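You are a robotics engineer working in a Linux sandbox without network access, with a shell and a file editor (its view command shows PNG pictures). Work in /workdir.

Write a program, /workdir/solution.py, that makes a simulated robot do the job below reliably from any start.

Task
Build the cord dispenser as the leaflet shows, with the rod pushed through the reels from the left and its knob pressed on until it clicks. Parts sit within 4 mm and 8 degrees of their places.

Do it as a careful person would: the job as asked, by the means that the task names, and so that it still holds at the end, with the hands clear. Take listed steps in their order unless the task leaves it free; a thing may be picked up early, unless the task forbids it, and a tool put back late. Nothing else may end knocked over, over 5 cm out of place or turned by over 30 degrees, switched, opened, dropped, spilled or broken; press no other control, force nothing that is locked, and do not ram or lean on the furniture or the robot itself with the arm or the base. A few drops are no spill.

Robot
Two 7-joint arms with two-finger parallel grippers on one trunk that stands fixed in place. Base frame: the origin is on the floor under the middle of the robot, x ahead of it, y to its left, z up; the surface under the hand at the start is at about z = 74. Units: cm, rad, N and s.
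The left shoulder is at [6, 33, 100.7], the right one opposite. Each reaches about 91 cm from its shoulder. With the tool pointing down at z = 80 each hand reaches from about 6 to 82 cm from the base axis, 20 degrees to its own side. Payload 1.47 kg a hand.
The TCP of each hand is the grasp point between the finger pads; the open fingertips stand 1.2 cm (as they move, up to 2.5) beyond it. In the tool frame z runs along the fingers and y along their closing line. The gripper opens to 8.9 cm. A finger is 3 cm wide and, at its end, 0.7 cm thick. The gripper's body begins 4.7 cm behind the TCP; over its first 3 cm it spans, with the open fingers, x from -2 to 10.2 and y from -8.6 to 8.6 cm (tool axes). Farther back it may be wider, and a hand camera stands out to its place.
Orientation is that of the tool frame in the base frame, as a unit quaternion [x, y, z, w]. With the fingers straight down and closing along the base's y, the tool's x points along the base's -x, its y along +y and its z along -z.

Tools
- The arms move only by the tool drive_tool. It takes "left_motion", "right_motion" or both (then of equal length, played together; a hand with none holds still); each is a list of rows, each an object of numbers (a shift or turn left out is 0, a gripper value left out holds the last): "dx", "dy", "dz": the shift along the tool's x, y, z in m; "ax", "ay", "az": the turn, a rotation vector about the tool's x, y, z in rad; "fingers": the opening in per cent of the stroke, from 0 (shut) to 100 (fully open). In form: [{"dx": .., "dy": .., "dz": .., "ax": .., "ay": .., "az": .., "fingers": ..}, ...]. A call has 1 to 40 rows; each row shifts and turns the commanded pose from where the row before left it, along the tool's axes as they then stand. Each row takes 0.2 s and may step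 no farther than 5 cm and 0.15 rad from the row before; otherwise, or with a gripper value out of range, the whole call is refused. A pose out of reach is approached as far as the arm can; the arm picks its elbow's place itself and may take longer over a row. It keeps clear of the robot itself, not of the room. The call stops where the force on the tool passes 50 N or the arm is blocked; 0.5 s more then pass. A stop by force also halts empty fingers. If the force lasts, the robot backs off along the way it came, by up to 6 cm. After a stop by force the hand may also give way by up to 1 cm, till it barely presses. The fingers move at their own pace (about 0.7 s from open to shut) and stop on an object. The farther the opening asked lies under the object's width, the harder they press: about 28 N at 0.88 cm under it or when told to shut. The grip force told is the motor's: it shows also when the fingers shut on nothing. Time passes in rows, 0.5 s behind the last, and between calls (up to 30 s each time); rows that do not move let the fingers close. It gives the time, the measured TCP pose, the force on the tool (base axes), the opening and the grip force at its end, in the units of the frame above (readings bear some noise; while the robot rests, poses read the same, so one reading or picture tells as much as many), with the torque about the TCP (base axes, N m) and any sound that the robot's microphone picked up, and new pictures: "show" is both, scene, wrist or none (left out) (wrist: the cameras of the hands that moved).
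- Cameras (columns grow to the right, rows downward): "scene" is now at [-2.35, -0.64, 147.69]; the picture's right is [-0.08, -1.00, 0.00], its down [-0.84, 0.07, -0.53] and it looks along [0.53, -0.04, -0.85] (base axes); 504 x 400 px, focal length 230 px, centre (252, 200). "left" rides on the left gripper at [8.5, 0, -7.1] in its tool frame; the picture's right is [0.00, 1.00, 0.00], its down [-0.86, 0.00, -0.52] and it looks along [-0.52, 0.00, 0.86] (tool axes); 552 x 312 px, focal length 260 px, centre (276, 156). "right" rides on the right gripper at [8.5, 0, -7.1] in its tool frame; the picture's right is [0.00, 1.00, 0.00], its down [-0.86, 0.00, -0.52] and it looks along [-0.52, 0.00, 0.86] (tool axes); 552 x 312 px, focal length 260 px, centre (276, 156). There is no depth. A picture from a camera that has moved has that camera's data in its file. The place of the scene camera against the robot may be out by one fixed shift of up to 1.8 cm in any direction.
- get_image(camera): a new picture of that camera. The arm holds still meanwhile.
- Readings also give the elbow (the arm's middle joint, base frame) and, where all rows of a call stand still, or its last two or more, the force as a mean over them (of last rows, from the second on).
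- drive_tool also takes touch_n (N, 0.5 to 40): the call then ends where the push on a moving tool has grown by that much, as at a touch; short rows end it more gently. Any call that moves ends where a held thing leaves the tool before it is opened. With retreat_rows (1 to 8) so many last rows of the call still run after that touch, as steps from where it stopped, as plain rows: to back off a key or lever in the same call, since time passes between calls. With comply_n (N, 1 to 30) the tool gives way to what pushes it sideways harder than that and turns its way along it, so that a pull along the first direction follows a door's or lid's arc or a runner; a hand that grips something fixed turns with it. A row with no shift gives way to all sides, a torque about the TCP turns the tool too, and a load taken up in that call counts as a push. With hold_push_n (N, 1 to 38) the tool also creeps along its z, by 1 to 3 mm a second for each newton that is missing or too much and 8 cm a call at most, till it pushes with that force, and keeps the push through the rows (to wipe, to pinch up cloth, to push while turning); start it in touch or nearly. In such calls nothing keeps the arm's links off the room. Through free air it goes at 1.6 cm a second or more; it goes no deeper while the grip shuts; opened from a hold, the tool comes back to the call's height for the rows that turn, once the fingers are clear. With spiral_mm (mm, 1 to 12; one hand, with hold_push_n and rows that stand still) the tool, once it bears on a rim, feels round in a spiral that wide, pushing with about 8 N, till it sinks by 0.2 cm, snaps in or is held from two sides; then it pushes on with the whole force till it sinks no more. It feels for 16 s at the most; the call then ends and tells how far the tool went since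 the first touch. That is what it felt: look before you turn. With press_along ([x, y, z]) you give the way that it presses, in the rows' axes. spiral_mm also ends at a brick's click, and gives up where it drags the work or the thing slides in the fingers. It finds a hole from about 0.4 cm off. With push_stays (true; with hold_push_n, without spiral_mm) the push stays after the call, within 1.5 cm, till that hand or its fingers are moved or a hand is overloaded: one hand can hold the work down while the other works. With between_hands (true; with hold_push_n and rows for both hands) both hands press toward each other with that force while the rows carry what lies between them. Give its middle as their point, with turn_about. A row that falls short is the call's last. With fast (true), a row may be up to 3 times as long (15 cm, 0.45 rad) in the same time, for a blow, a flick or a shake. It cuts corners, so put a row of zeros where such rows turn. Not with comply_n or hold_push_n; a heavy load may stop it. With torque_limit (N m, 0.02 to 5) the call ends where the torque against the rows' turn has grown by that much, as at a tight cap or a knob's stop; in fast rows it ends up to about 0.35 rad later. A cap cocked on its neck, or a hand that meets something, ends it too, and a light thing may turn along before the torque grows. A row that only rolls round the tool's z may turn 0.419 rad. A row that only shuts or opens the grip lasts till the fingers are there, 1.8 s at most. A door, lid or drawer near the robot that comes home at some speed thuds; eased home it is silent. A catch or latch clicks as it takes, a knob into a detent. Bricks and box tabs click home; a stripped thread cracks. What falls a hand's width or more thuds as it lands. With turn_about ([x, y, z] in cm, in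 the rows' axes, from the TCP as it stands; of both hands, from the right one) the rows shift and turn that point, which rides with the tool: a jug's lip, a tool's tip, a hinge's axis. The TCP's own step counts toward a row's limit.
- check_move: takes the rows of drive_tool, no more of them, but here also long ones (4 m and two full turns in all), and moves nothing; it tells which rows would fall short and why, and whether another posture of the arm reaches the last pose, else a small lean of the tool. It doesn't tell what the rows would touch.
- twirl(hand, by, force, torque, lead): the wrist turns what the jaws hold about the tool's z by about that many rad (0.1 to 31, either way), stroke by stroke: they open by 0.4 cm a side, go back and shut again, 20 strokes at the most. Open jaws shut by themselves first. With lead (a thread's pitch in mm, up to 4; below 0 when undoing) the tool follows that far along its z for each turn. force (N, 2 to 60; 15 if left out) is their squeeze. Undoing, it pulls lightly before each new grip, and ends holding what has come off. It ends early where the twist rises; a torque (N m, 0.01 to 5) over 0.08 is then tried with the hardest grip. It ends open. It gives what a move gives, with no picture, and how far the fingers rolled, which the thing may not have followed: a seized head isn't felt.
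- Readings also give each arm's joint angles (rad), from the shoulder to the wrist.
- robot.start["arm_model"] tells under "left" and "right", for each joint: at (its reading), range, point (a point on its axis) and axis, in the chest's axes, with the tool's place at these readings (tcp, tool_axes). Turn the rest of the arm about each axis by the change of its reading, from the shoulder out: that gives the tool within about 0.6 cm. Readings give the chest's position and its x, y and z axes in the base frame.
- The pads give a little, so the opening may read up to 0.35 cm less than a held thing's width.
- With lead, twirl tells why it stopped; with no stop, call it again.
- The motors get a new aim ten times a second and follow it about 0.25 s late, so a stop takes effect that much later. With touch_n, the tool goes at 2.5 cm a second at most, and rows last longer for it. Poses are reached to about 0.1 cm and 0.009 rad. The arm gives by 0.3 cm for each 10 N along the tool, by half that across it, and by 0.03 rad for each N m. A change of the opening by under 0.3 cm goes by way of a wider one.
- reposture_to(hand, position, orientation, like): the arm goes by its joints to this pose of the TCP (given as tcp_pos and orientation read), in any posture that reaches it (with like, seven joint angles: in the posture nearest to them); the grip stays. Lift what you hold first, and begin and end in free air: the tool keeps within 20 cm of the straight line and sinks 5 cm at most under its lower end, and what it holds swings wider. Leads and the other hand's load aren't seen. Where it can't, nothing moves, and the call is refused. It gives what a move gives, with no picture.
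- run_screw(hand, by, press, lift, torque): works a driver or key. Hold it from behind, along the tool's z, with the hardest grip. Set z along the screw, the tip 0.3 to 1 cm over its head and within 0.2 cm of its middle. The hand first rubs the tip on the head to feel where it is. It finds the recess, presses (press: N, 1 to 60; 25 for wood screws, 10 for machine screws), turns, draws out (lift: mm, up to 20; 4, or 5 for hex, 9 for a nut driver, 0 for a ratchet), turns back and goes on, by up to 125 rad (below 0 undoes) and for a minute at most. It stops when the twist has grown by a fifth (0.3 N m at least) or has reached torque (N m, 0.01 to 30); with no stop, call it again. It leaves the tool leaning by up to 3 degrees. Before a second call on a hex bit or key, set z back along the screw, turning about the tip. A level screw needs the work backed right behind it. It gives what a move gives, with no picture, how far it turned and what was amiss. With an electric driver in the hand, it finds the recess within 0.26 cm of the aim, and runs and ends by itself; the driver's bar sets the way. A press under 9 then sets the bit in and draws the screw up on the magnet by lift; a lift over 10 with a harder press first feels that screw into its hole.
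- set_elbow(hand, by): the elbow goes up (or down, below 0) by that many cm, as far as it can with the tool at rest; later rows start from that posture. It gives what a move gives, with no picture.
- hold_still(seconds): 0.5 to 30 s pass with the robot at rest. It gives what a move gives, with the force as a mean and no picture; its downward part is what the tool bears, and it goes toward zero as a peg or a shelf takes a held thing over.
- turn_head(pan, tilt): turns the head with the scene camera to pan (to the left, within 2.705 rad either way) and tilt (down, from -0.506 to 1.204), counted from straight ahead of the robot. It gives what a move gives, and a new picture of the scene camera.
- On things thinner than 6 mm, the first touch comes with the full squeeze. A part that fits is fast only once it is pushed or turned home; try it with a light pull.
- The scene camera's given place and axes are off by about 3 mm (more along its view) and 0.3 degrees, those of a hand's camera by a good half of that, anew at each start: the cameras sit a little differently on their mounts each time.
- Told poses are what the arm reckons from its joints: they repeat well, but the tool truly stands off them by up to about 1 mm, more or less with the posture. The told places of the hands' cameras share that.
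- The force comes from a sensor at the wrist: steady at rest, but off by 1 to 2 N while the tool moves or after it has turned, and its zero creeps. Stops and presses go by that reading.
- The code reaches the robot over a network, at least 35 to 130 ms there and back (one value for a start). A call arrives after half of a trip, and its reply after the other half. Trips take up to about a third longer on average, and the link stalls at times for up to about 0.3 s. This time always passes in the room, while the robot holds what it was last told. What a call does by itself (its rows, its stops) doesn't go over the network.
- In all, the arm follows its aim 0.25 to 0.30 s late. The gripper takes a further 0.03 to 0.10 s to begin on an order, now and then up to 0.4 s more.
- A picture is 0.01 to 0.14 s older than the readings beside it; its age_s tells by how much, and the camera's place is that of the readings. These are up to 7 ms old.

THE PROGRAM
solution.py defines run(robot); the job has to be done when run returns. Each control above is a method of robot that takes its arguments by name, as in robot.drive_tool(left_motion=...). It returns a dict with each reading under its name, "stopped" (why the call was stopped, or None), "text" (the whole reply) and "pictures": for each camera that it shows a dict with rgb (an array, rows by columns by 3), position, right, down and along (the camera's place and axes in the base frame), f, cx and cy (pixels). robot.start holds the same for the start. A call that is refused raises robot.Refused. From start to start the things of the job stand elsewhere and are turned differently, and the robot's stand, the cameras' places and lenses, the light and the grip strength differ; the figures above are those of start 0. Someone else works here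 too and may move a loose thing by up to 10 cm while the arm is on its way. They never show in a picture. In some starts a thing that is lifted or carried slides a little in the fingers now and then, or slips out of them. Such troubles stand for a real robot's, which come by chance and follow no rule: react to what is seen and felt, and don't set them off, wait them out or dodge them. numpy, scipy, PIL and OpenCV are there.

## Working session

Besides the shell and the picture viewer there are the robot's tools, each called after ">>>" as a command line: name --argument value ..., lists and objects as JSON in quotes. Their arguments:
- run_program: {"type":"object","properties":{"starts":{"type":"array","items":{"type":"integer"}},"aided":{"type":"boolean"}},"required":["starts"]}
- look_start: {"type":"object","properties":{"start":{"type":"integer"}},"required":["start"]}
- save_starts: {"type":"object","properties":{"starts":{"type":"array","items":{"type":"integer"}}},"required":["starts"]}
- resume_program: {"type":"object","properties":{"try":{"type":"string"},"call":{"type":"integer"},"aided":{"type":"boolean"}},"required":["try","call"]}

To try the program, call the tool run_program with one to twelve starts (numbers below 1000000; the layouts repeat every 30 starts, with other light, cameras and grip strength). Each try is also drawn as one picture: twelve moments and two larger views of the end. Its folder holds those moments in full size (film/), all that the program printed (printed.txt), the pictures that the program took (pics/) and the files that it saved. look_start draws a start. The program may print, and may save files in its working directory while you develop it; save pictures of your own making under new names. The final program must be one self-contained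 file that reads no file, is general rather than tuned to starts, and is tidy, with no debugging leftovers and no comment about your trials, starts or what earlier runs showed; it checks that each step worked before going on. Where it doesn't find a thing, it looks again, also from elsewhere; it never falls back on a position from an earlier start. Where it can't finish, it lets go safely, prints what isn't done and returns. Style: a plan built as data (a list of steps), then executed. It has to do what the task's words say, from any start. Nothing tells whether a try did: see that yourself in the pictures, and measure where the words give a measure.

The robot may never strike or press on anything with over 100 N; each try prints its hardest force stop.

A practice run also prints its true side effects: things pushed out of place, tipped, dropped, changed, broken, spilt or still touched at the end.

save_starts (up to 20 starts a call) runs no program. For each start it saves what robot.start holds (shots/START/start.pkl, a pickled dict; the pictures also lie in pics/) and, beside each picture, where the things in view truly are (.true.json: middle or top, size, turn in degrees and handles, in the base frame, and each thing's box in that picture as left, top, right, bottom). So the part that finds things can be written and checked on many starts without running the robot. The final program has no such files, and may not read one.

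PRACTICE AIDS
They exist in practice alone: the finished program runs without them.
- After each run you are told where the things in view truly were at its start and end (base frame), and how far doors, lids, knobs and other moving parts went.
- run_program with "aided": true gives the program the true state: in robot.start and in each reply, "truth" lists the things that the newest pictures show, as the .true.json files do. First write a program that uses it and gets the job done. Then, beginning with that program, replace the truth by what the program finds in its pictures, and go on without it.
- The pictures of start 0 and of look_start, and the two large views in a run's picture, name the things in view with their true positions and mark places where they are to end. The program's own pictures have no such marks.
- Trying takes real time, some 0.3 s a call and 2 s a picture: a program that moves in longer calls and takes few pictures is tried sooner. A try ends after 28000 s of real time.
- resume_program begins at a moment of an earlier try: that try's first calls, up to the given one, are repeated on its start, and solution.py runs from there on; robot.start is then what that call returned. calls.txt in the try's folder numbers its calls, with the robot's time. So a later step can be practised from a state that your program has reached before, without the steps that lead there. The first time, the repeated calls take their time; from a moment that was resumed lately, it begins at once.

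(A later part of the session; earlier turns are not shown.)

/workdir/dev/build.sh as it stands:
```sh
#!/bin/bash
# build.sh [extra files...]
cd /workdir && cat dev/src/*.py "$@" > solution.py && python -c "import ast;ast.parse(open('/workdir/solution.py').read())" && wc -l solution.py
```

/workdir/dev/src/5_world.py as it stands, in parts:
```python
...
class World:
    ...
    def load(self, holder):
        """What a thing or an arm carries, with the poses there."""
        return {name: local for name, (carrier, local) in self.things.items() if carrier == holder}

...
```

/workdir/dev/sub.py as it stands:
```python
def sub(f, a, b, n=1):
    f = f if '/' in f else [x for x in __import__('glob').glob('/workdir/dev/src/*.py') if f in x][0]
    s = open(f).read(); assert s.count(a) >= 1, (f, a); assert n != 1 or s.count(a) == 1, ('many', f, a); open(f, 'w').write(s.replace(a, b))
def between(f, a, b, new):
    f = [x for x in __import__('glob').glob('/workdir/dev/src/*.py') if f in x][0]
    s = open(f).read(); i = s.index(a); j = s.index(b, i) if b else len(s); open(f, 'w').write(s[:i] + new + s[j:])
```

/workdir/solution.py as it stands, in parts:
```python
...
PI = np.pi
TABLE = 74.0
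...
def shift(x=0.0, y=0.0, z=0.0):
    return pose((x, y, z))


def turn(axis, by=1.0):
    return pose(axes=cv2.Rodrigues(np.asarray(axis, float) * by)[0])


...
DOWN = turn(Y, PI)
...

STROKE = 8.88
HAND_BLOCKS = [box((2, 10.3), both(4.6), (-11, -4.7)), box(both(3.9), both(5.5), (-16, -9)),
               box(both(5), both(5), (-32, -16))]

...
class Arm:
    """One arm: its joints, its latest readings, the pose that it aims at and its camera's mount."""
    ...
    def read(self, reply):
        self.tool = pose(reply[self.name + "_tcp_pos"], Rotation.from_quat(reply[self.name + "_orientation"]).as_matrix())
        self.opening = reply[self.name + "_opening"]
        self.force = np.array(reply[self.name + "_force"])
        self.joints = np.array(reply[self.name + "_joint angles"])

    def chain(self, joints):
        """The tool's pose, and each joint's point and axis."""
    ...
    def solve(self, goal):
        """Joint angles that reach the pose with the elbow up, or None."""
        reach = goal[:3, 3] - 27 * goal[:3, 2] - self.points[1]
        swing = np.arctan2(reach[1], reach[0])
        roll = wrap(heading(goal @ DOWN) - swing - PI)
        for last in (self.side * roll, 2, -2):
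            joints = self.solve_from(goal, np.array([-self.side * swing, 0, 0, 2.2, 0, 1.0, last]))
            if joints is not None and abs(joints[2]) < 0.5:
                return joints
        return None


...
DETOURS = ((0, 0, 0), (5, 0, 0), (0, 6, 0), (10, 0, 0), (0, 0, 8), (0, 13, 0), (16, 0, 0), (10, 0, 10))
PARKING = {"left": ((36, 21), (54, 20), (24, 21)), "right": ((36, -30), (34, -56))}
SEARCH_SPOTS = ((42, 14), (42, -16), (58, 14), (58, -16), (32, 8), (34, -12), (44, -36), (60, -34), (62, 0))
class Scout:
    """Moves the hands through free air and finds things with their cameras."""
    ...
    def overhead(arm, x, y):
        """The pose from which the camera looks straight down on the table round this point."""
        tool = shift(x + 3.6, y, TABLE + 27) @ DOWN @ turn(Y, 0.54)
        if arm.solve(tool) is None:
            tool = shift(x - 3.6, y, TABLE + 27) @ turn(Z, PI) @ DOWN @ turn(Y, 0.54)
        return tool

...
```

```bash
cd /workdir; grep -h -B6 -A3 "blocked" runs/024_start14/dev.log runs/018_start2/dev.log | cut -c1-330; cat dev/hooks.py
```

```text
    fit red reel 0.77 moved [-0.    0.02  0.04] rot [-0.03  0.19 -0.33] err[ 0.   -0.01  0.04]
#83 t147.6 drive r n7 {'touch_n': 5} p[53.53 -0.73 84.21] F[ 0.3 -0.3 -0.2] o7.8 g0.1 q3=0.23 q7=1.50   
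#84 t149.0 drive r n2 {} p[53.56 -0.76 84.24] F[ 0.6 -0.4  0.1] o5.47 g27.8 q3=0.23 q7=1.50   
#85 t150.3 drive l n2 {} p[53.55  0.84 83.46] F[ 4.1 -2.6  2.4] o7.8 g0.0 q3=-0.33 q7=2.30   
#86 t151.4 drive l n2 {} p[53.49  7.81 87.52] F[ 4.  -2.6  2.6] o7.84 g0.0 q3=-0.41 q7=2.33   
> line_up red reel
#87 t155.5 drive l n16 {} p[24.7  20.62 97.69] F[ 0.3 -0.5  0.1] o8.87 g0.1 q3=-0.04 q7=2.15 STOP row 16 (left hand): the arm was blocked (forearm on something outside); the com  
#88 t157.4 drive l n2 {} p[24.09 20.99 97.72] F[ 0.1 -0.3  0.2] o8.87 g0.1 q3=0.04 q7=2.12 STOP row 2 (left hand): the arm was blocked (forearm on something outside); the comm  
!!! the left hand did not get through (stopped in row 2 (left hand): the arm was blocked (forearm on something outside); the commanded pose is now the measured one)
> recover
#89 t158.4 drive r n2 {} p[53.57 -0.7  87.82] F[ 0.1 -0.1 -0.9] o5.47 g27.9 q3=0.21 q7=1.56   
=== step 4 red reel in the left bay (after call 89)
--
=== step 7 rod started from the left (after call 145)
> fetch rod
> choose_way rod
  way left->left cpu 0.0
> pick rod
#146 t316.8 drive l n15 {} p[51.58 35.67 82.23] F[-0.5  0.2  0.3] o3.2 g0.1 q3=-0.03 q7=0.21 STOP row 10 (left hand): the arm was blocked; the commanded pose is now the measured  
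#147 t318.6 repos l n0 {} p[50.01 24.94 86.3 ] F[-0.1 -0.1  0. ] o3.2 g0.1 q3=-0.01 q7=0.99   
#148 t319.6 drive l n2 {} p[50.06 24.95 85.93] F[-0.5  0.2  0.1] o3.2 g0.1 q3=-0.01 q7=0.98   
  view 1 left


# ======================= development hooks
import time, pickle, sys, traceback
np.set_printoptions(precision=2, suppress=True, linewidth=200)
_LOG = open('dev.log', 'w'); _S = dict(n=0, job=None, truth={}, t=0, pic=0, views=[], calls=[], raw=[])
_NM = {'base': 'dispenser base', 'red reel': 'red cord reel', 'yellow reel': 'yellow cord reel', 'blue reel': 'blue cord reel', 'comb': 'cord comb',
       'rest': 'parts rest', 'knob': 'rod knob', 'rod': 'reel rod', 'first divider': 'divider', 'second divider': 'divider',
       'yellow case': 'yellow sample case', 'green case': 'green sample case'}
def _log(*a):
    print(*a, file=_LOG, flush=True)
def _err(name, place):
    ts = [t for t in _S['truth'] if t['name'] == _NM.get(name)]
    if not ts: return ''
    m = apply(place, SHAPES[name].middle); e = min((m - t['centre'] for t in ts), key=np.linalg.norm)
    return f' err{e}'
_call = Body.call
def call(self, control, **k):
    t0 = time.time(); r = _call(self, control, **k); _S['n'] += 1
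    if r.get('pictures') and 'truth' in r: _S['truth'] = r['truth']
    h = k.get('hand') or k.get('camera') or ('left' if 'left_motion' in k else 'right')
    rows = k.get(h + '_motion', [])
    opts = {a: b for a, b in k.items() if 'motion' not in a and a not in ('position', 'orientation', 'like', 'hand')}
    if h == 'scene': h = 'left'
    arm = self.left if h == 'left' else self.right
    _log(f"#{_S['N']} t{r['time_s']:.1f} {control[:5]} {h[0]} n{len(rows)} {opts} p{arm.tool[:3,3]} F{arm.force} o{arm.opening} g{r[h+'_grasp_force']} q3={arm.joints[2]:.2f} q7={arm.joints[6]:.2f}",
         'STOP ' + r['stopped'][:(600 if 'spiral_mm' in k else 90)].replace('stopped in ', '').replace('the force on the tool changed by as much as was', 'touch') if r['stopped'] else '', {a: b for a, b in r.items() if 'went' in a or 'mean' in a and h in a} if 'hold_push_n' in k or k.get('touch_n', 0) > 9 else '', [l for l in r['text'].split('\n') if any(w in l for w in ('sound', 'click', 'thud', 'heard'))] or '')
    _S['calls'].append((control, opts, {a: b for a, b in r.items() if a != 'pictures'}))
    return r
Body.call = call
_fit = World.fit
def fit(self, name, guess, views, *a, **k):
    s, p = _fit(self, name, guess, views, *a, **k)
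    if _S.get('holding'): _S['hf'].append((s, p))
    else:
        for view in views: view.fits.append((name, s, p, view.camera))
    if not _S.get('searching') and not _S.get('holding') and not _S.get('quiet') and (name == _S.get('part') or name == 'base' or (s or 0) < 0.5):
        _log(f"    fit {name} {'None' if s is None else round(s, 2)} moved {p[:3,3]-guess[:3,3]} rot {np.degrees(guess[:3,:3] @ turn_between(guess, p))}{_err(name, p)}")
    return s, p
World.fit = fit
_search = World.search
def search(self, name, view, *a, **k):
    _S['searching'] = True; r = _search(self, name, view, *a, **k); _S['searching'] = False
    if r[0] > 0.4: _log(f"    search {name} {r[0]:.2f} at {r[1][:3,3]}{_err(name, r[1])}")
    return r
World.search = search
def _flush():
    for n, v in _S['views']:
        im = cv2.resize(v.rgb, None, fx=2, fy=2, interpolation=cv2.INTER_CUBIC); best = {}
        for name, s, p, cam in v.fits:
            if (s or 0) >= best.get(name, (-1,))[0]: best[name] = (s or 0, v.camera @ inverse(cam) @ p)
        for name, (s, p) in best.items():
            rows = visible_edges(SHAPES[name], p, v, [(q, SHAPES[o].blocks) for o, (t, q) in best.items() if o != name and t > 0.45])
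            for x, y in (v.project(apply(p, rows[:, :3])) + 0.5) * 2: im[int(y) - 1:int(y) + 1, int(x) - 1:int(x) + 1] = (0, 255, 0) if s > 0.45 else (255, 0, 255)
        im = np.ascontiguousarray(im[::-1, ::-1]); cv2.putText(im, str(n), (5, 25), 0, 0.9, (255, 0, 0), 2)
        cv2.imwrite(f'ov_{n:03d}.jpg', im[..., ::-1], [cv2.IMWRITE_JPEG_QUALITY, 88])
    _S['views'] = []
_view = World.view
def view(self, arm, picture):
    v = _view(self, arm, picture); v.fits = []; _S['pic'] += 1; _S['views'].append((_S['pic'], v)); _log(f"  view {_S['pic']} {arm.name}")
    _S['raw'].append(dict(n=_S['pic'], arm=arm.name, picture=dict(picture), mount=arm.mount, arms={a.name: (a.tool, a.opening) for a in self.body.arms}, truth=_S['truth'], wall=self.wall,
                          grip={k: tuple(g) for k, g in _S['job'].grip.items()},
                          things={k: (h.name if isinstance(h, Arm) else h, l) for k, (h, l) in self.things.items()}))
    if len(_S['views']) > 3:
        keep = _S['views'][-2:]; _S['views'] = _S['views'][:-2]; _flush(); _S['views'] = keep
    return v
World.view = view
_held = Hands.check_held
def check_held(self, arm, name, views):
    before = self.world.things[name][1]; _S['holding'] = True; _S['hf'] = fits = []
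    try: _held(self, arm, name, views)
    finally:
        _S['holding'] = False; now = self.world.things[name][1]; place = self.world.place(name); m = SHAPES[name].middle
        s = [f[0] or 0 for f in fits if alike(f[1], place, 1e-6, 1e-6)] or [f[0] or 0 for f in fits[:1]]
        for view in views: view.fits = [f for f in view.fits if f[0] != name] + [(name, (s or [0])[0], place, view.camera)]
        nom = inverse(self.grip[name].tool)
        _log(f"    held{len(views)} {name} {np.round(s[:1], 2)} first {(fits[0][0] or 0) if fits else -1:.2f} n{len(fits)} moved {apply(now, m) - apply(before, m)} nominal+ {apply(now, m) - apply(nom, m)} rot {np.degrees(nom[:3,:3] @ turn_between(nom, now))}{_err(name, place)}")
Hands.check_held = check_held
_offset = Job.offset
def offset(self, name):
    o = _offset(self, name); seat = self.world.place('base') @ PARTS[name].seat
    _log(f"    offset {name} {o} rot {np.degrees(PARTS[name].seat[:3,:3] @ turn_between(seat, self.world.place(name)))}"); return o
Job.offset = offset
def _trace(cls, fn):
    f = getattr(cls, fn)
    def g(self, *a, **k):
        t0 = time.process_time(); _log(f"> {fn}", *[x for x in a if isinstance(x, str)])
        if fn == 'fetch': _S['part'] = a[0]
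        try: r = f(self, *a, **k)
        finally: pass
        if fn == 'choose_way': _log(f"  way {r.picker.name}->{r.fitter and r.fitter.name} z{(self.world.place(a[0]) @ r.likeness @ r.pick.tool)[:3,2]} w{r.pick.width} o{r.opening:.1f} cpu {time.process_time()-t0:.1f}")
        return r
    setattr(cls, fn, g)
for _fn in ('fetch', 'choose_way', 'pick', 'pass_on', 'let_go', 'recover', 'put_down'): _trace(Hands, _fn)
for _fn in ('line_up', 'review', 'watch'): _trace(Job, _fn)
_trace(Scout, 'hunt')
def _quiet(cls, fn, report):
    f = getattr(cls, fn)
    def g(self, *a, **k):
        was = _S.get('quiet'); _S['quiet'] = True; _S['best'] = {}
        try: r = f(self, *a, **k)
        finally: _S['quiet'] = was
        report(self, r, *a); return r
    setattr(cls, fn, g)
def _rep_nearby(w, r, name, view):
    if name == _S.get('part') or name == 'base' or (r[0] or 0) < 0.5:
        _log(f"    fit {name} {'None' if r[0] is None else round(r[0], 2)} moved {r[1][:3,3]-w.place(name)[:3,3]}{_err(name, r[1])}")
_quiet(World, 'nearby', _rep_nearby)
_review = Job.review
def review(self, arm, name):
    views = Job.base_views
    def bv(self, arm):
        r = views(self, arm); _S['quiet'] = True; _S['rv'] = r; return r
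    Job.base_views = bv; _S['rv'] = []
    try: _review(self, arm, name)
    finally:
        Job.base_views = views; _S['quiet'] = False
        sc = sorted([round(f[1] or 0, 2) for v in _S['rv'][:1] for f in v.fits if f[0] == name], reverse=True)[:3]
        if self.world.known(name): _log(f"    reviewed {name} {sc} off {_offset(self, name)}{_err(name, self.world.place(name))}")
        else: _log(f"    reviewed {name} {sc} gone")
Job.review = review
_locate = World.locate
def locate(self, name, views, hints):
    t0 = time.process_time(); _S['searching'] = True; s, p = _locate(self, name, views, hints); _S['searching'] = False
    for v in views: v.fits = [f for f in v.fits if f[0] != name] + ([(name, s, p, v.camera)] if p is not None else [])
    _log(f"    locate {name} {s:.2f}", '' if p is None else f"at {apply(p, SHAPES[name].middle)} up {p[2,:3]}{_err(name, p)}", f"cpu {time.process_time()-t0:.1f}"); return s, p
World.locate = locate
_cw = Hands.choose_way
_init = Job.__init__
def init(self, robot):
    _S['job'] = self; _init(self, robot)
Job.__init__ = init
def _snap():
    j = _S['job']; w = j.world
    return dict(things={k: (h.name if isinstance(h, Arm) else h, l) for k, (h, l) in w.things.items()}, wall=w.wall, fallen=set(w.fallen), last_seen=dict(w.last_seen),
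                grip={k: tuple(g) for k, g in j.grip.items()}, arms={a.name: (a.aim, a.mount) for a in j.body.arms}, start=_S['start'], step=_S.get('step'),
                front=w.front, clicked=j.clicked, missed=list(j.missed), way={k: [x.name if isinstance(x, Arm) else tuple(x) if isinstance(x, Grip) else x for x in v] for k, v in j.way.items()})
class _Robot:
    def __init__(self, robot): self._r = robot; self.start = robot.start; self.Refused = robot.Refused
    def __getattr__(self, name):
        f = getattr(self._r, name)
        def g(**k):
            _S['snaps'][_S['N']] = _snap(); _S['N'] += 1; r = f(**k)
            if r.get('pictures') and 'truth' in r: _S['truth'] = r['truth']
            return r
        return g
def _stepper(i, step):
    def action(job, *a):
        _S['step'] = i; _log(f"=== step {i} {step.outcome} (after call {_S['N']})")
        try: return step.action(job, *a)
        except Trouble as e: _log(f"!!! {e}"); raise
        except ValueError as e: _log("!!! " + traceback.format_exc()); raise
    return step._replace(action=action)
PLAN = [_stepper(i, step) for i, step in enumerate(PLAN)]
RESUME = globals().get('RESUME')
_run = run
def run(robot):
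    global PLAN
    t0 = time.time(); _S['truth'] = robot.start.get('truth', []); _S['N'] = 0; _S['snaps'] = {}; robot = _Robot(robot)
    _S['start'] = {k: v for k, v in robot.start.items() if k not in ('pictures', 'truth')}
    if RESUME:
        snap = RESUME['snap']; robot.start = {**snap['start'], **robot.start}; _S['start'] = snap['start']; _S['N'] = RESUME['call']
        PLAN = PLAN[:RESUME.get('stop')]
        def restore(self, robot):
            _S['job'] = self; _init(self, robot); arms = {a.name: a for a in self.body.arms}; w = self.world
            w.things = {k: (arms.get(h, h), np.array(l)) for k, (h, l) in snap['things'].items()}; w.wall, w.fallen, w.last_seen = snap['wall'], snap['fallen'], snap['last_seen']
            self.grip = {k: Grip(*g) for k, g in snap['grip'].items()}
            for a in self.body.arms: a.aim, a.mount = snap['arms'][a.name]
            self.surveyed, w.front, self.clicked, self.missed = True, snap.get('front', 36), snap.get('clicked', False), snap.get('missed', [])
            self.way = {k: Way(*[arms[x] if isinstance(x, str) else Grip(*x) if isinstance(x, tuple) else x for x in v]) for k, v in snap.get('way', {}).items()}
            if RESUME.get('first'): exec(RESUME['first'], globals(), dict(self=self, job=self))
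        Job.__init__ = restore
    try: _run(robot)
    except Exception: _log(traceback.format_exc()); raise
    finally:
        _S['snaps'][_S['N']] = _snap()
        _flush(); pickle.dump(_S['raw'], open('views.pkl', 'wb')); pickle.dump(_S['calls'], open('calls.pkl', 'wb')); pickle.dump(_S['snaps'], open('snaps.pkl', 'wb'))
        print('calls', _S['N'], 'views', _S['pic'], 'real', round(time.time() - t0), 'cpu', round(time.process_time()))
_gleam = gleam_swing
def gleam_swing(*a):
    s = _gleam(*a); _log(f"    gleam {np.degrees(s):.1f}", [t.get('tilt') for t in _S['truth'] if t['name'] == 'reel rod']); return s
```

```bash
cd /workdir; export OMP_NUM_THREADS=1; cat > dev/elb.py <<'E'
import pickle,glob,numpy as np,json,sys
np.set_printoptions(precision=1,suppress=True,linewidth=200)
for d in sorted(glob.glob('runs/02[2-9]*')+glob.glob('runs/018*')+glob.glob('runs/0[3-9]*')):
    try: calls=pickle.load(open(d+'/calls.pkl','rb')); sn=pickle.load(open(d+'/snaps.pkl','rb'))
    except Exception as e: continue
    wall=sn[max(sn)]['wall']
    E=np.array([c[2]['left_elbow'] for c in calls])
    i=E[:,1].argmax()
    print(d,'wall %.1f'%wall,'max elbow',E[i],'tcp',np.array(calls[i][2]['left_tcp_pos']),'min x',E[:,0].min(), 'minz', E[:,2].min())
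    for c in calls:
        if 'blocked' in (c[2]['stopped'] or ''): print('   BLOCKED',c[2]['left_elbow'],c[2]['left_tcp_pos'],c[2]['left_joint angles'],c[2]['stopped'][:100])
E
python dev/elb.py; ls runs/024_start14 | head -20
```

```text
runs/018_start2 wall 41.9 max elbow [ 23.2  36.3 124.8] tcp [51.6 35.7 82.2] min x 12.9 minz 124.01
   BLOCKED [23.2, 36.31, 124.82] [51.58, 35.67, 82.23] [-0.182, 0.45, -0.03, 1.874, 0.34, 1.248, 0.211] stopped in row 10 (left hand): the arm was blocked; the commanded pose is now the measured one
runs/022_start10 wall 44.3 max elbow [  0.3  39.9 129.1] tcp [36.3 28.5 86.6] min x -7.39 minz 124.8
runs/022_start11 wall 42.5 max elbow [ -1.9  39.5 128.7] tcp [36.  21.1 97.9] min x -3.29 minz 114.61
runs/022_start4 wall 40.6 max elbow [ -2.3  38.8 128.7] tcp [36.  21.1 98. ] min x -2.32 minz 120.38
runs/022_start5 wall 39.1 max elbow [ -5.6  37.2 127.8] tcp [33.4 13.6 91.5] min x -5.91 minz 119.29
runs/022_start6 wall 51.9 max elbow [ -1.3  40.6 128.5] tcp [36. 21. 98.] min x -3.39 minz 109.4
runs/022_start7 wall 43.2 max elbow [ -2.2  39.3 128.6] tcp [35.8 20.9 98. ] min x -2.19 minz 117.18
runs/022_start8 wall 41.3 max elbow [ -3.9  35.2 128.7] tcp [35.9 20.9 98. ] min x -3.89 minz 109.41
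runs/022_start9 wall 44.7 max elbow [ -1.2  41.3 128.4] tcp [35.9 21.  97.9] min x -5.39 minz 116.58
runs/023_start12 wall 38.4 max elbow [ -1.6  39.8 128.7] tcp [36.  20.9 98. ] min x -4.6 minz 111.08
runs/023_start13 wall 42.9 max elbow [ -1.1  41.6 128.3] tcp [36.  21.  97.9] min x -3.41 minz 114.68
runs/023_start14 wall 44.8 max elbow [ -2.7  38.1 128.7] tcp [35.9 21.  97.9] min x -2.69 minz 126.31
runs/023_start15 wall 44.9 max elbow [ -3.1  36.5 128.8] tcp [36. 21. 98.] min x -3.2 minz 112.92
runs/023_start16 wall 45.3 max elbow [ -3.   37.3 128.7] tcp [35.8 20.9 98. ] min x -4.39 minz 123.2
runs/023_start17 wall 46.8 max elbow [ -1.9  39.7 128.6] tcp [35.9 20.9 98. ] min x -3.5 minz 125.51
runs/023_start6 wall 51.8 max elbow [ -2.4  38.7 128.7] tcp [36.  21.1 98. ] min x -4.0 minz 117.59
runs/023_start9 wall 44.7 max elbow [ -2.5  38.6 128.7] tcp [35.8 20.9 98. ] min x -3.9 minz 121.3
runs/024_start13 wall 43.0 max elbow [ -2.2  39.3 128.6] tcp [36. 21. 98.] min x -3.4 minz 114.82
runs/024_start14 wall 45.0 max elbow [-10.5  44.3 122.7] tcp [24.7 20.6 97.7] min x -11.9 minz 116.82
   BLOCKED [-10.51, 44.29, 122.71] [24.7, 20.62, 97.69] [0.592, -0.915, -0.038, 2.716, 0.01, 1.353, 2.155] stopped in row 16 (left hand): the arm was blocked (forearm on something outside); the commanded pos
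   BLOCKED [-11.9, 43.49, 122.1] [24.09, 20.99, 97.72] [0.539, -0.946, 0.037, 2.728, 0.028, 1.372, 2.124] stopped in row 2 (left hand): the arm was blocked (forearm on something outside); the commanded pose
runs/024_start18 wall 48.2 max elbow [ -2.7  38.1 128.7] tcp [35.9 21.  97.9] min x -4.32 minz 117.31
runs/024_start19 wall 38.0 max elbow [ -0.1  43.4 127.9] tcp [35.9 21.  97.8] min x -3.11 minz 119.58
runs/024_start20 wall 54.0 max elbow [ -2.9  37.4 128.8] tcp [36.  20.9 98. ] min x -3.51 minz 118.6
runs/024_start21 wall 42.4 max elbow [ -2.4  38.2 128.8] tcp [36.  20.9 98. ] min x -2.98 minz 114.49
calls.pkl
calls.txt
dev.log
film
film.png
ov_001.jpg
ov_002.jpg
ov_003.jpg
ov_004.jpg
ov_005.jpg
ov_006.jpg
ov_007.jpg
ov_008.jpg
ov_009.jpg
ov_010.jpg
ov_011.jpg
ov_012.jpg
ov_013.jpg
ov_014.jpg
ov_015.jpg
```

>>> look_start --start 14

```text
time_s: 0.0
left_tcp_pos: [43.06, 16.9, 105.09]
left_orientation: [0.001, 1.0, 0.001, 0.0]
left_force: [0.0, 0.0, 0.0]
left_ft_torque: [0.0, 0.0, 0.0]
left_opening: 8.87
left_grasp_force: 0.1
left_joint angles: [0.693, -0.264, -0.248, 2.063, -0.066, 1.333, -2.674]
left_elbow: [4.7, 35.7, 130.31]
right_tcp_pos: [47.61, -22.65, 99.49]
right_orientation: [0.0, 1.0, 0.0, -0.001]
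right_force: [0.0, 0.0, 0.0]
right_ft_torque: [0.0, 0.0, 0.0]
right_opening: 8.87
right_grasp_force: 0.2
right_joint angles: [1.791, -0.742, -1.218, 2.077, -0.695, 1.417, -2.332]
right_elbow: [14.81, -49.9, 123.49]
chest position: [-0.01, -0.01, 100.71]
chest axes: [[1.0, 0.0004, 0.0], [-0.0004, 1.0, 0.0], [0.0, 0.0, 1.0]]
head pan, tilt: [-0.091, 1.087]
pictures: runs/025_start14/pics/000_scene.png, runs/025_start14/pics/000_right.png, runs/025_start14/pics/000_left.png
```

View /workdir/runs/024_start14/film.png

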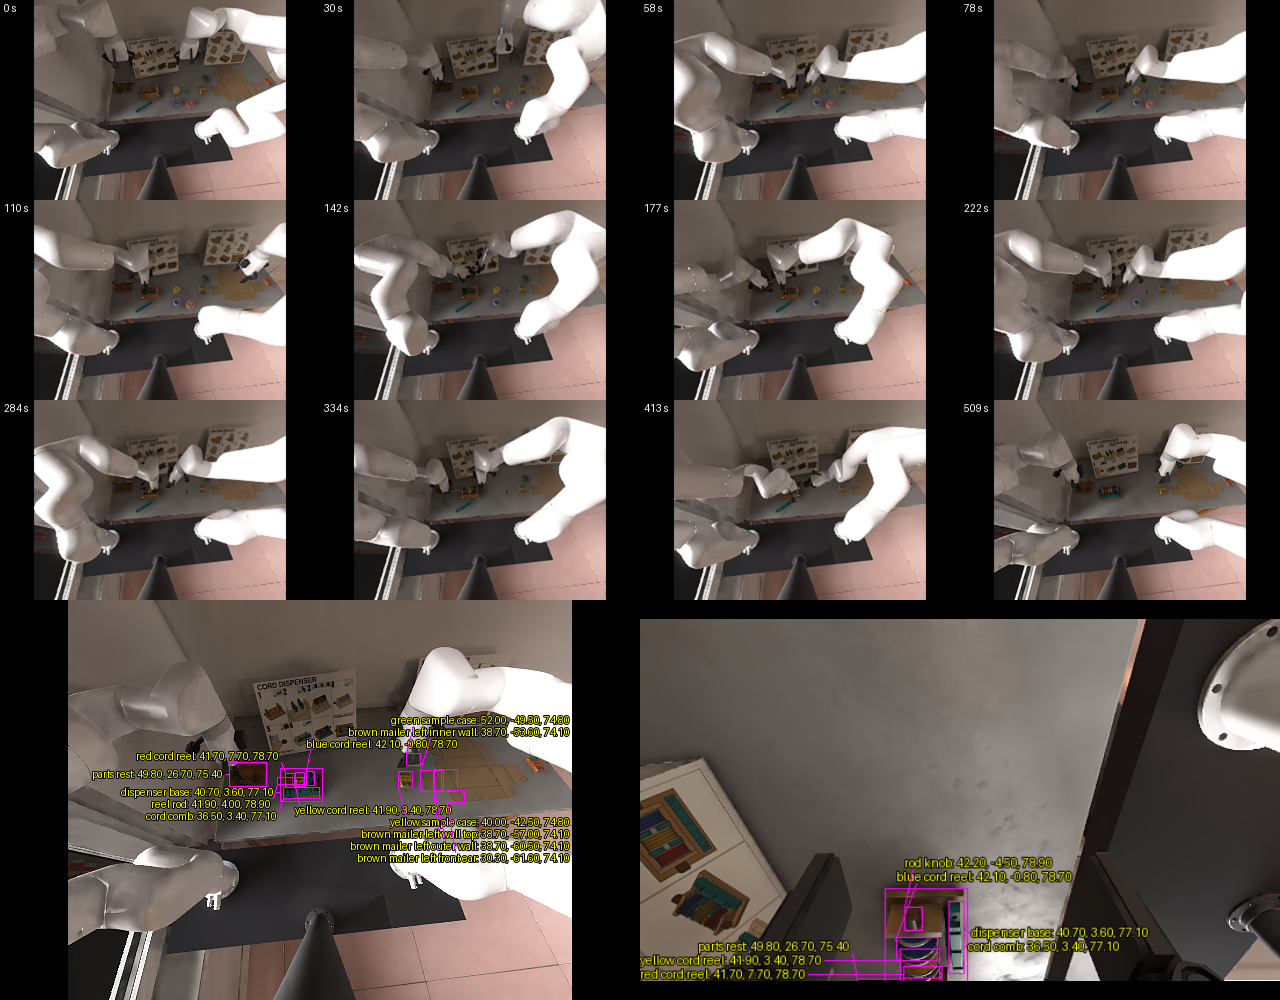

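```bash
cd /workdir; export OMP_NUM_THREADS=1; cat > dev/elb2.py <<'E'
import pickle,glob,numpy as np,json,sys,collections
np.set_printoptions(precision=2,suppress=True,linewidth=200)
C=collections.defaultdict(list)
for d in sorted(glob.glob('runs/02[2-9]*')+glob.glob('runs/0[3-9]*')):
    try: calls=pickle.load(open(d+'/calls.pkl','rb'))
    except Exception as e: continue
    for c in calls:
        r=c[2]
        if r['left_elbow'][1]>36.5:
            C[tuple((np.array(r['left_tcp_pos'])/3).round()*3)].append((r['left_elbow'][1],r['left_elbow'][0],r['left_joint angles'][1],r['left_joint angles'][2],d[5:]))
for k,v in sorted(C.items()):
    print(np.array(k),len(v),max(v))
E
python dev/elb2.py; python - <<'E'
import pickle,numpy as np
for n in (0,3,14,19):
    s=pickle.load(open(f'/workdir/shots/{n}/start.pkl','rb'))
    print(n,s['left_elbow'],s['left_joint angles'],s['left_tcp_pos'])
E=[pickle.load(open(f'/workdir/shots/{n}/start.pkl','rb'))['left_elbow'] for n in range(30)]
print(np.array(E)[:,1])
print(s['arm_model']['left'])
E
```

```text
[24. 21. 99.] 5 (44.29, -10.51, -0.915, -0.038, '024_start14')
[30. 27. 81.] 1 (37.69, -2.92, -0.517, -0.197, '022_start10')
[30. 27. 84.] 1 (38.68, -6.12, -0.641, -0.168, '022_start10')
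[30. 27. 87.] 2 (39.3, -7.31, -0.691, -0.164, '022_start10')
[33. 15. 93.] 16 (37.19, -5.61, -0.604, 0.106, '022_start5')
[36. 21. 99.] 255 (43.4, -0.11, -0.571, -0.417, '024_start19')
[36. 24. 87.] 2 (37.01, 0.5, -0.403, -0.183, '023_start12')
[36. 27. 87.] 1 (39.88, 0.31, -0.452, -0.473, '022_start10')
[39. 18. 90.] 15 (38.29, 2.1, -0.38, -0.358, '024_start14')
[48.  6. 81.] 4 (37.0, 27.11, 0.717, 1.112, '022_start6')
[48.  6. 87.] 1 (37.01, 24.01, 0.599, 1.272, '022_start6')
0 [2.11, 37.81, 129.82] [0.658, -0.374, -0.269, 2.129, -0.099, 1.377, -2.716] [41.28, 20.86, 106.07]
3 [9.1, 42.19, 128.81] [1.417, -0.389, -1.033, 2.161, -0.354, 1.211, -2.592] [46.5, 22.58, 98.81]
14 [4.7, 35.7, 130.31] [0.693, -0.264, -0.248, 2.063, -0.066, 1.333, -2.674] [43.06, 16.9, 105.09]
19 [1.2, 39.4, 129.41] [0.794, -0.445, -0.201, 2.096, -0.086, 1.482, -2.522] [36.05, 15.25, 109.36]
[37.81 42.3  35.51 42.19 36.5  36.69 21.39 39.   36.1  36.5  38.3  36.6
 36.   39.   35.7  37.9  35.9  43.69 46.5  39.4  49.41 36.51 36.21 35.68
 49.8  34.79 40.2  37.32 38.71 40.21]
{'at': [0.79482, -0.44471, -0.20001, 2.09614, -0.08517, 1.48109, -2.5227], 'range': [[-3.05433, 3.05433], [-2.02458, 2.05949], [-3.05433, 3.05433], [-0.05236, 3.15905], [-3.05433, 3.05433], [-1.65806, 3.10669], [-3.05433, 3.05433]], 'point': [[6.0, 33.0, 0.0], [6.0, 33.0, 0.0], [-2.83, 42.0, 26.45], [1.17, 39.41, 28.66], [29.85, 19.7, 33.34], [29.85, 19.7, 33.34], [36.04, 15.26, 23.66]], 'axis': [[0.0, 0.0, -1.0], [0.7137, 0.7005, 0.0], [0.3013, -0.307, -0.9027], [0.5738, 0.8145, -0.0855], [-0.81, 0.5798, 0.088], [0.582, 0.8132, -0.0007], [-0.001, 0.0015, 1.0]], 'slides': [False, False, False, False, False, False, False], 'tcp': [36.05, 15.24, 8.68], 'tool_axes': [[-1.0, 0.0024, -0.001], [0.0024, 1.0, -0.0015], [0.001, -0.0015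, -1.0]]}
```

```bash
cd /workdir; export OMP_NUM_THREADS=1; cat > /tmp/e.py <<'E'
exec(open('/workdir/dev/sub.py').read())
sub('7_hands','''PARKING = {"left": ((36, 21), (54, 20), (24, 21)),''','''PARKING = {"left": ((44, 22), (56, 21), (38, 21)),''')
sub('4_arms','''STROKE = 8.88
''','''STROKE = 8.88
ELBOW_LEFTMOST = 38.0
''')
sub('4_arms','''        """Joint angles that reach the pose with the elbow up, or None."""''','''        """Joint angles that reach the pose with the elbow up and clear of the wall, or None."""''')
sub('4_arms','''            if joints is not None and abs(joints[2]) < 0.5:
''','''            if joints is not None and abs(joints[2]) < 0.5 and self.chain(joints)[1][3, 1] < ELBOW_LEFTMOST:
''')
E
python /tmp/e.py; dev/build.sh; cat > /tmp/t.py <<'E'
import sys,pickle,numpy as np
sys.path.insert(0,'/workdir')
from solution import *
np.set_printoptions(precision=2,suppress=True,linewidth=200)
s=pickle.load(open('/workdir/shots/14/start.pkl','rb'))
a=Arm('left',s)
for spot in PARKING['left']+((36,21),(24,21)):
    goal = shift(*spot, TABLE + 24) @ turn(Z, -PI / 2) @ DOWN
    j=a.solve(goal); print(spot,j, None if j is None else a.chain(j)[1][3])
for x,y in ((32,2),(32,8),(32,14),(32,20),(38,17),(42,20),(42,8),(34,-12),(34,-6)):
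    j=a.solve(Scout.overhead(a,x,y)); print(x,y,j, None if j is None else a.chain(j)[1][3])
E
python /tmp/t.py; python dev/t_plan.py 0 5 10 14 19 2>&1 | tail -40 | cut -c1-200
```

```text
1967 solution.py
(44, 22) [ 0.28 -0.25  0.    2.27  0.    1.13  1.85] [  3.77  33.63 130.39]
(56, 21) [ 0.24  0.14  0.    1.83 -0.    1.17  1.81] [ 15.01  30.83 128.99]
(38, 21) [ 0.36 -0.44  0.    2.43  0.    1.16  1.93] [ -1.4   35.75 129.42]
(36, 21) [ 0.38 -0.51  0.    2.48  0.    1.17  1.95] [ -3.17  36.65 128.8 ]
(24, 21) None None
32 2 [ 0.63  0.19  0.    1.7   0.31  1.7  -2.54] [ 14.57  26.79 128.53]
32 8 [ 0.53  0.08  0.    1.83  0.26  1.71 -2.64] [ 12.43  29.23 129.53]
32 14 [ 0.42 -0.01 -0.    1.93  0.21  1.72 -2.75] [ 10.4   31.03 130.08]
32 20 [ 0.29 -0.08 -0.    2.    0.15  1.74 -2.86] [  8.68  32.18 130.35]
38 17 [ 0.32  0.14 -0.    1.74  0.16  1.78 -2.84] [ 14.81  30.12 128.99]
42 20 [ 0.24  0.25  0.    1.6   0.13  1.82 -2.9 ] [ 17.88  30.09 127.84]
42 8 [ 0.44  0.4   0.    1.4   0.23  1.84 -2.7 ] [ 20.6   26.17 125.73]
34 -12 [ 0.78  0.61  0.01  1.09  0.38  1.82 -2.33] [ 20.99  18.16 121.7 ]
34 -6 [ 0.71  0.43  0.01  1.37  0.35  1.76 -2.43] [ 18.8   21.95 125.2 ]
0 wall 40 front 27 base d[0. 0.] -90 | bas rr3 | fir ll3 | sec ll2 | red rl5 | yel rl5 | blu rl6 | rod ll2 | kno rr2 | com rr2 12s
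5 wall 39 front 30 base d[-4.  0.] -90 | bas rr2 | fir ll3 | sec ll2 | red rl5 | yel lr6 | blu rl6 | rod ll2 | kno rr2 | com rr2 13s
10 wall 44 front 24 base d[0. 0.] -90 | bas ll2 | fir ll3 | sec ll2 | red rl5 | yel rl6 | blu rl5 | rod ll2 | kno rr2 | com ll2 13s
14 wall 45 front 24 base d[0. 0.] -88 | fir ll3 | sec ll2 | red lr7 | yel rl5 | blu rl5 | rod ll2 | kno rr2 | com ll2 12s
19 wall 38 front 23 base d[ 0. -2.] -90 | bas rr2 | fir ll3 | sec ll3 | red rl5 | yel rl6 | blu rl6 | rod ll2 | kno rr3 | com ll2 8s
```

```bash
cd /workdir; dev/build.sh dev/hooks.py
```

```text
2148 solution.py
```

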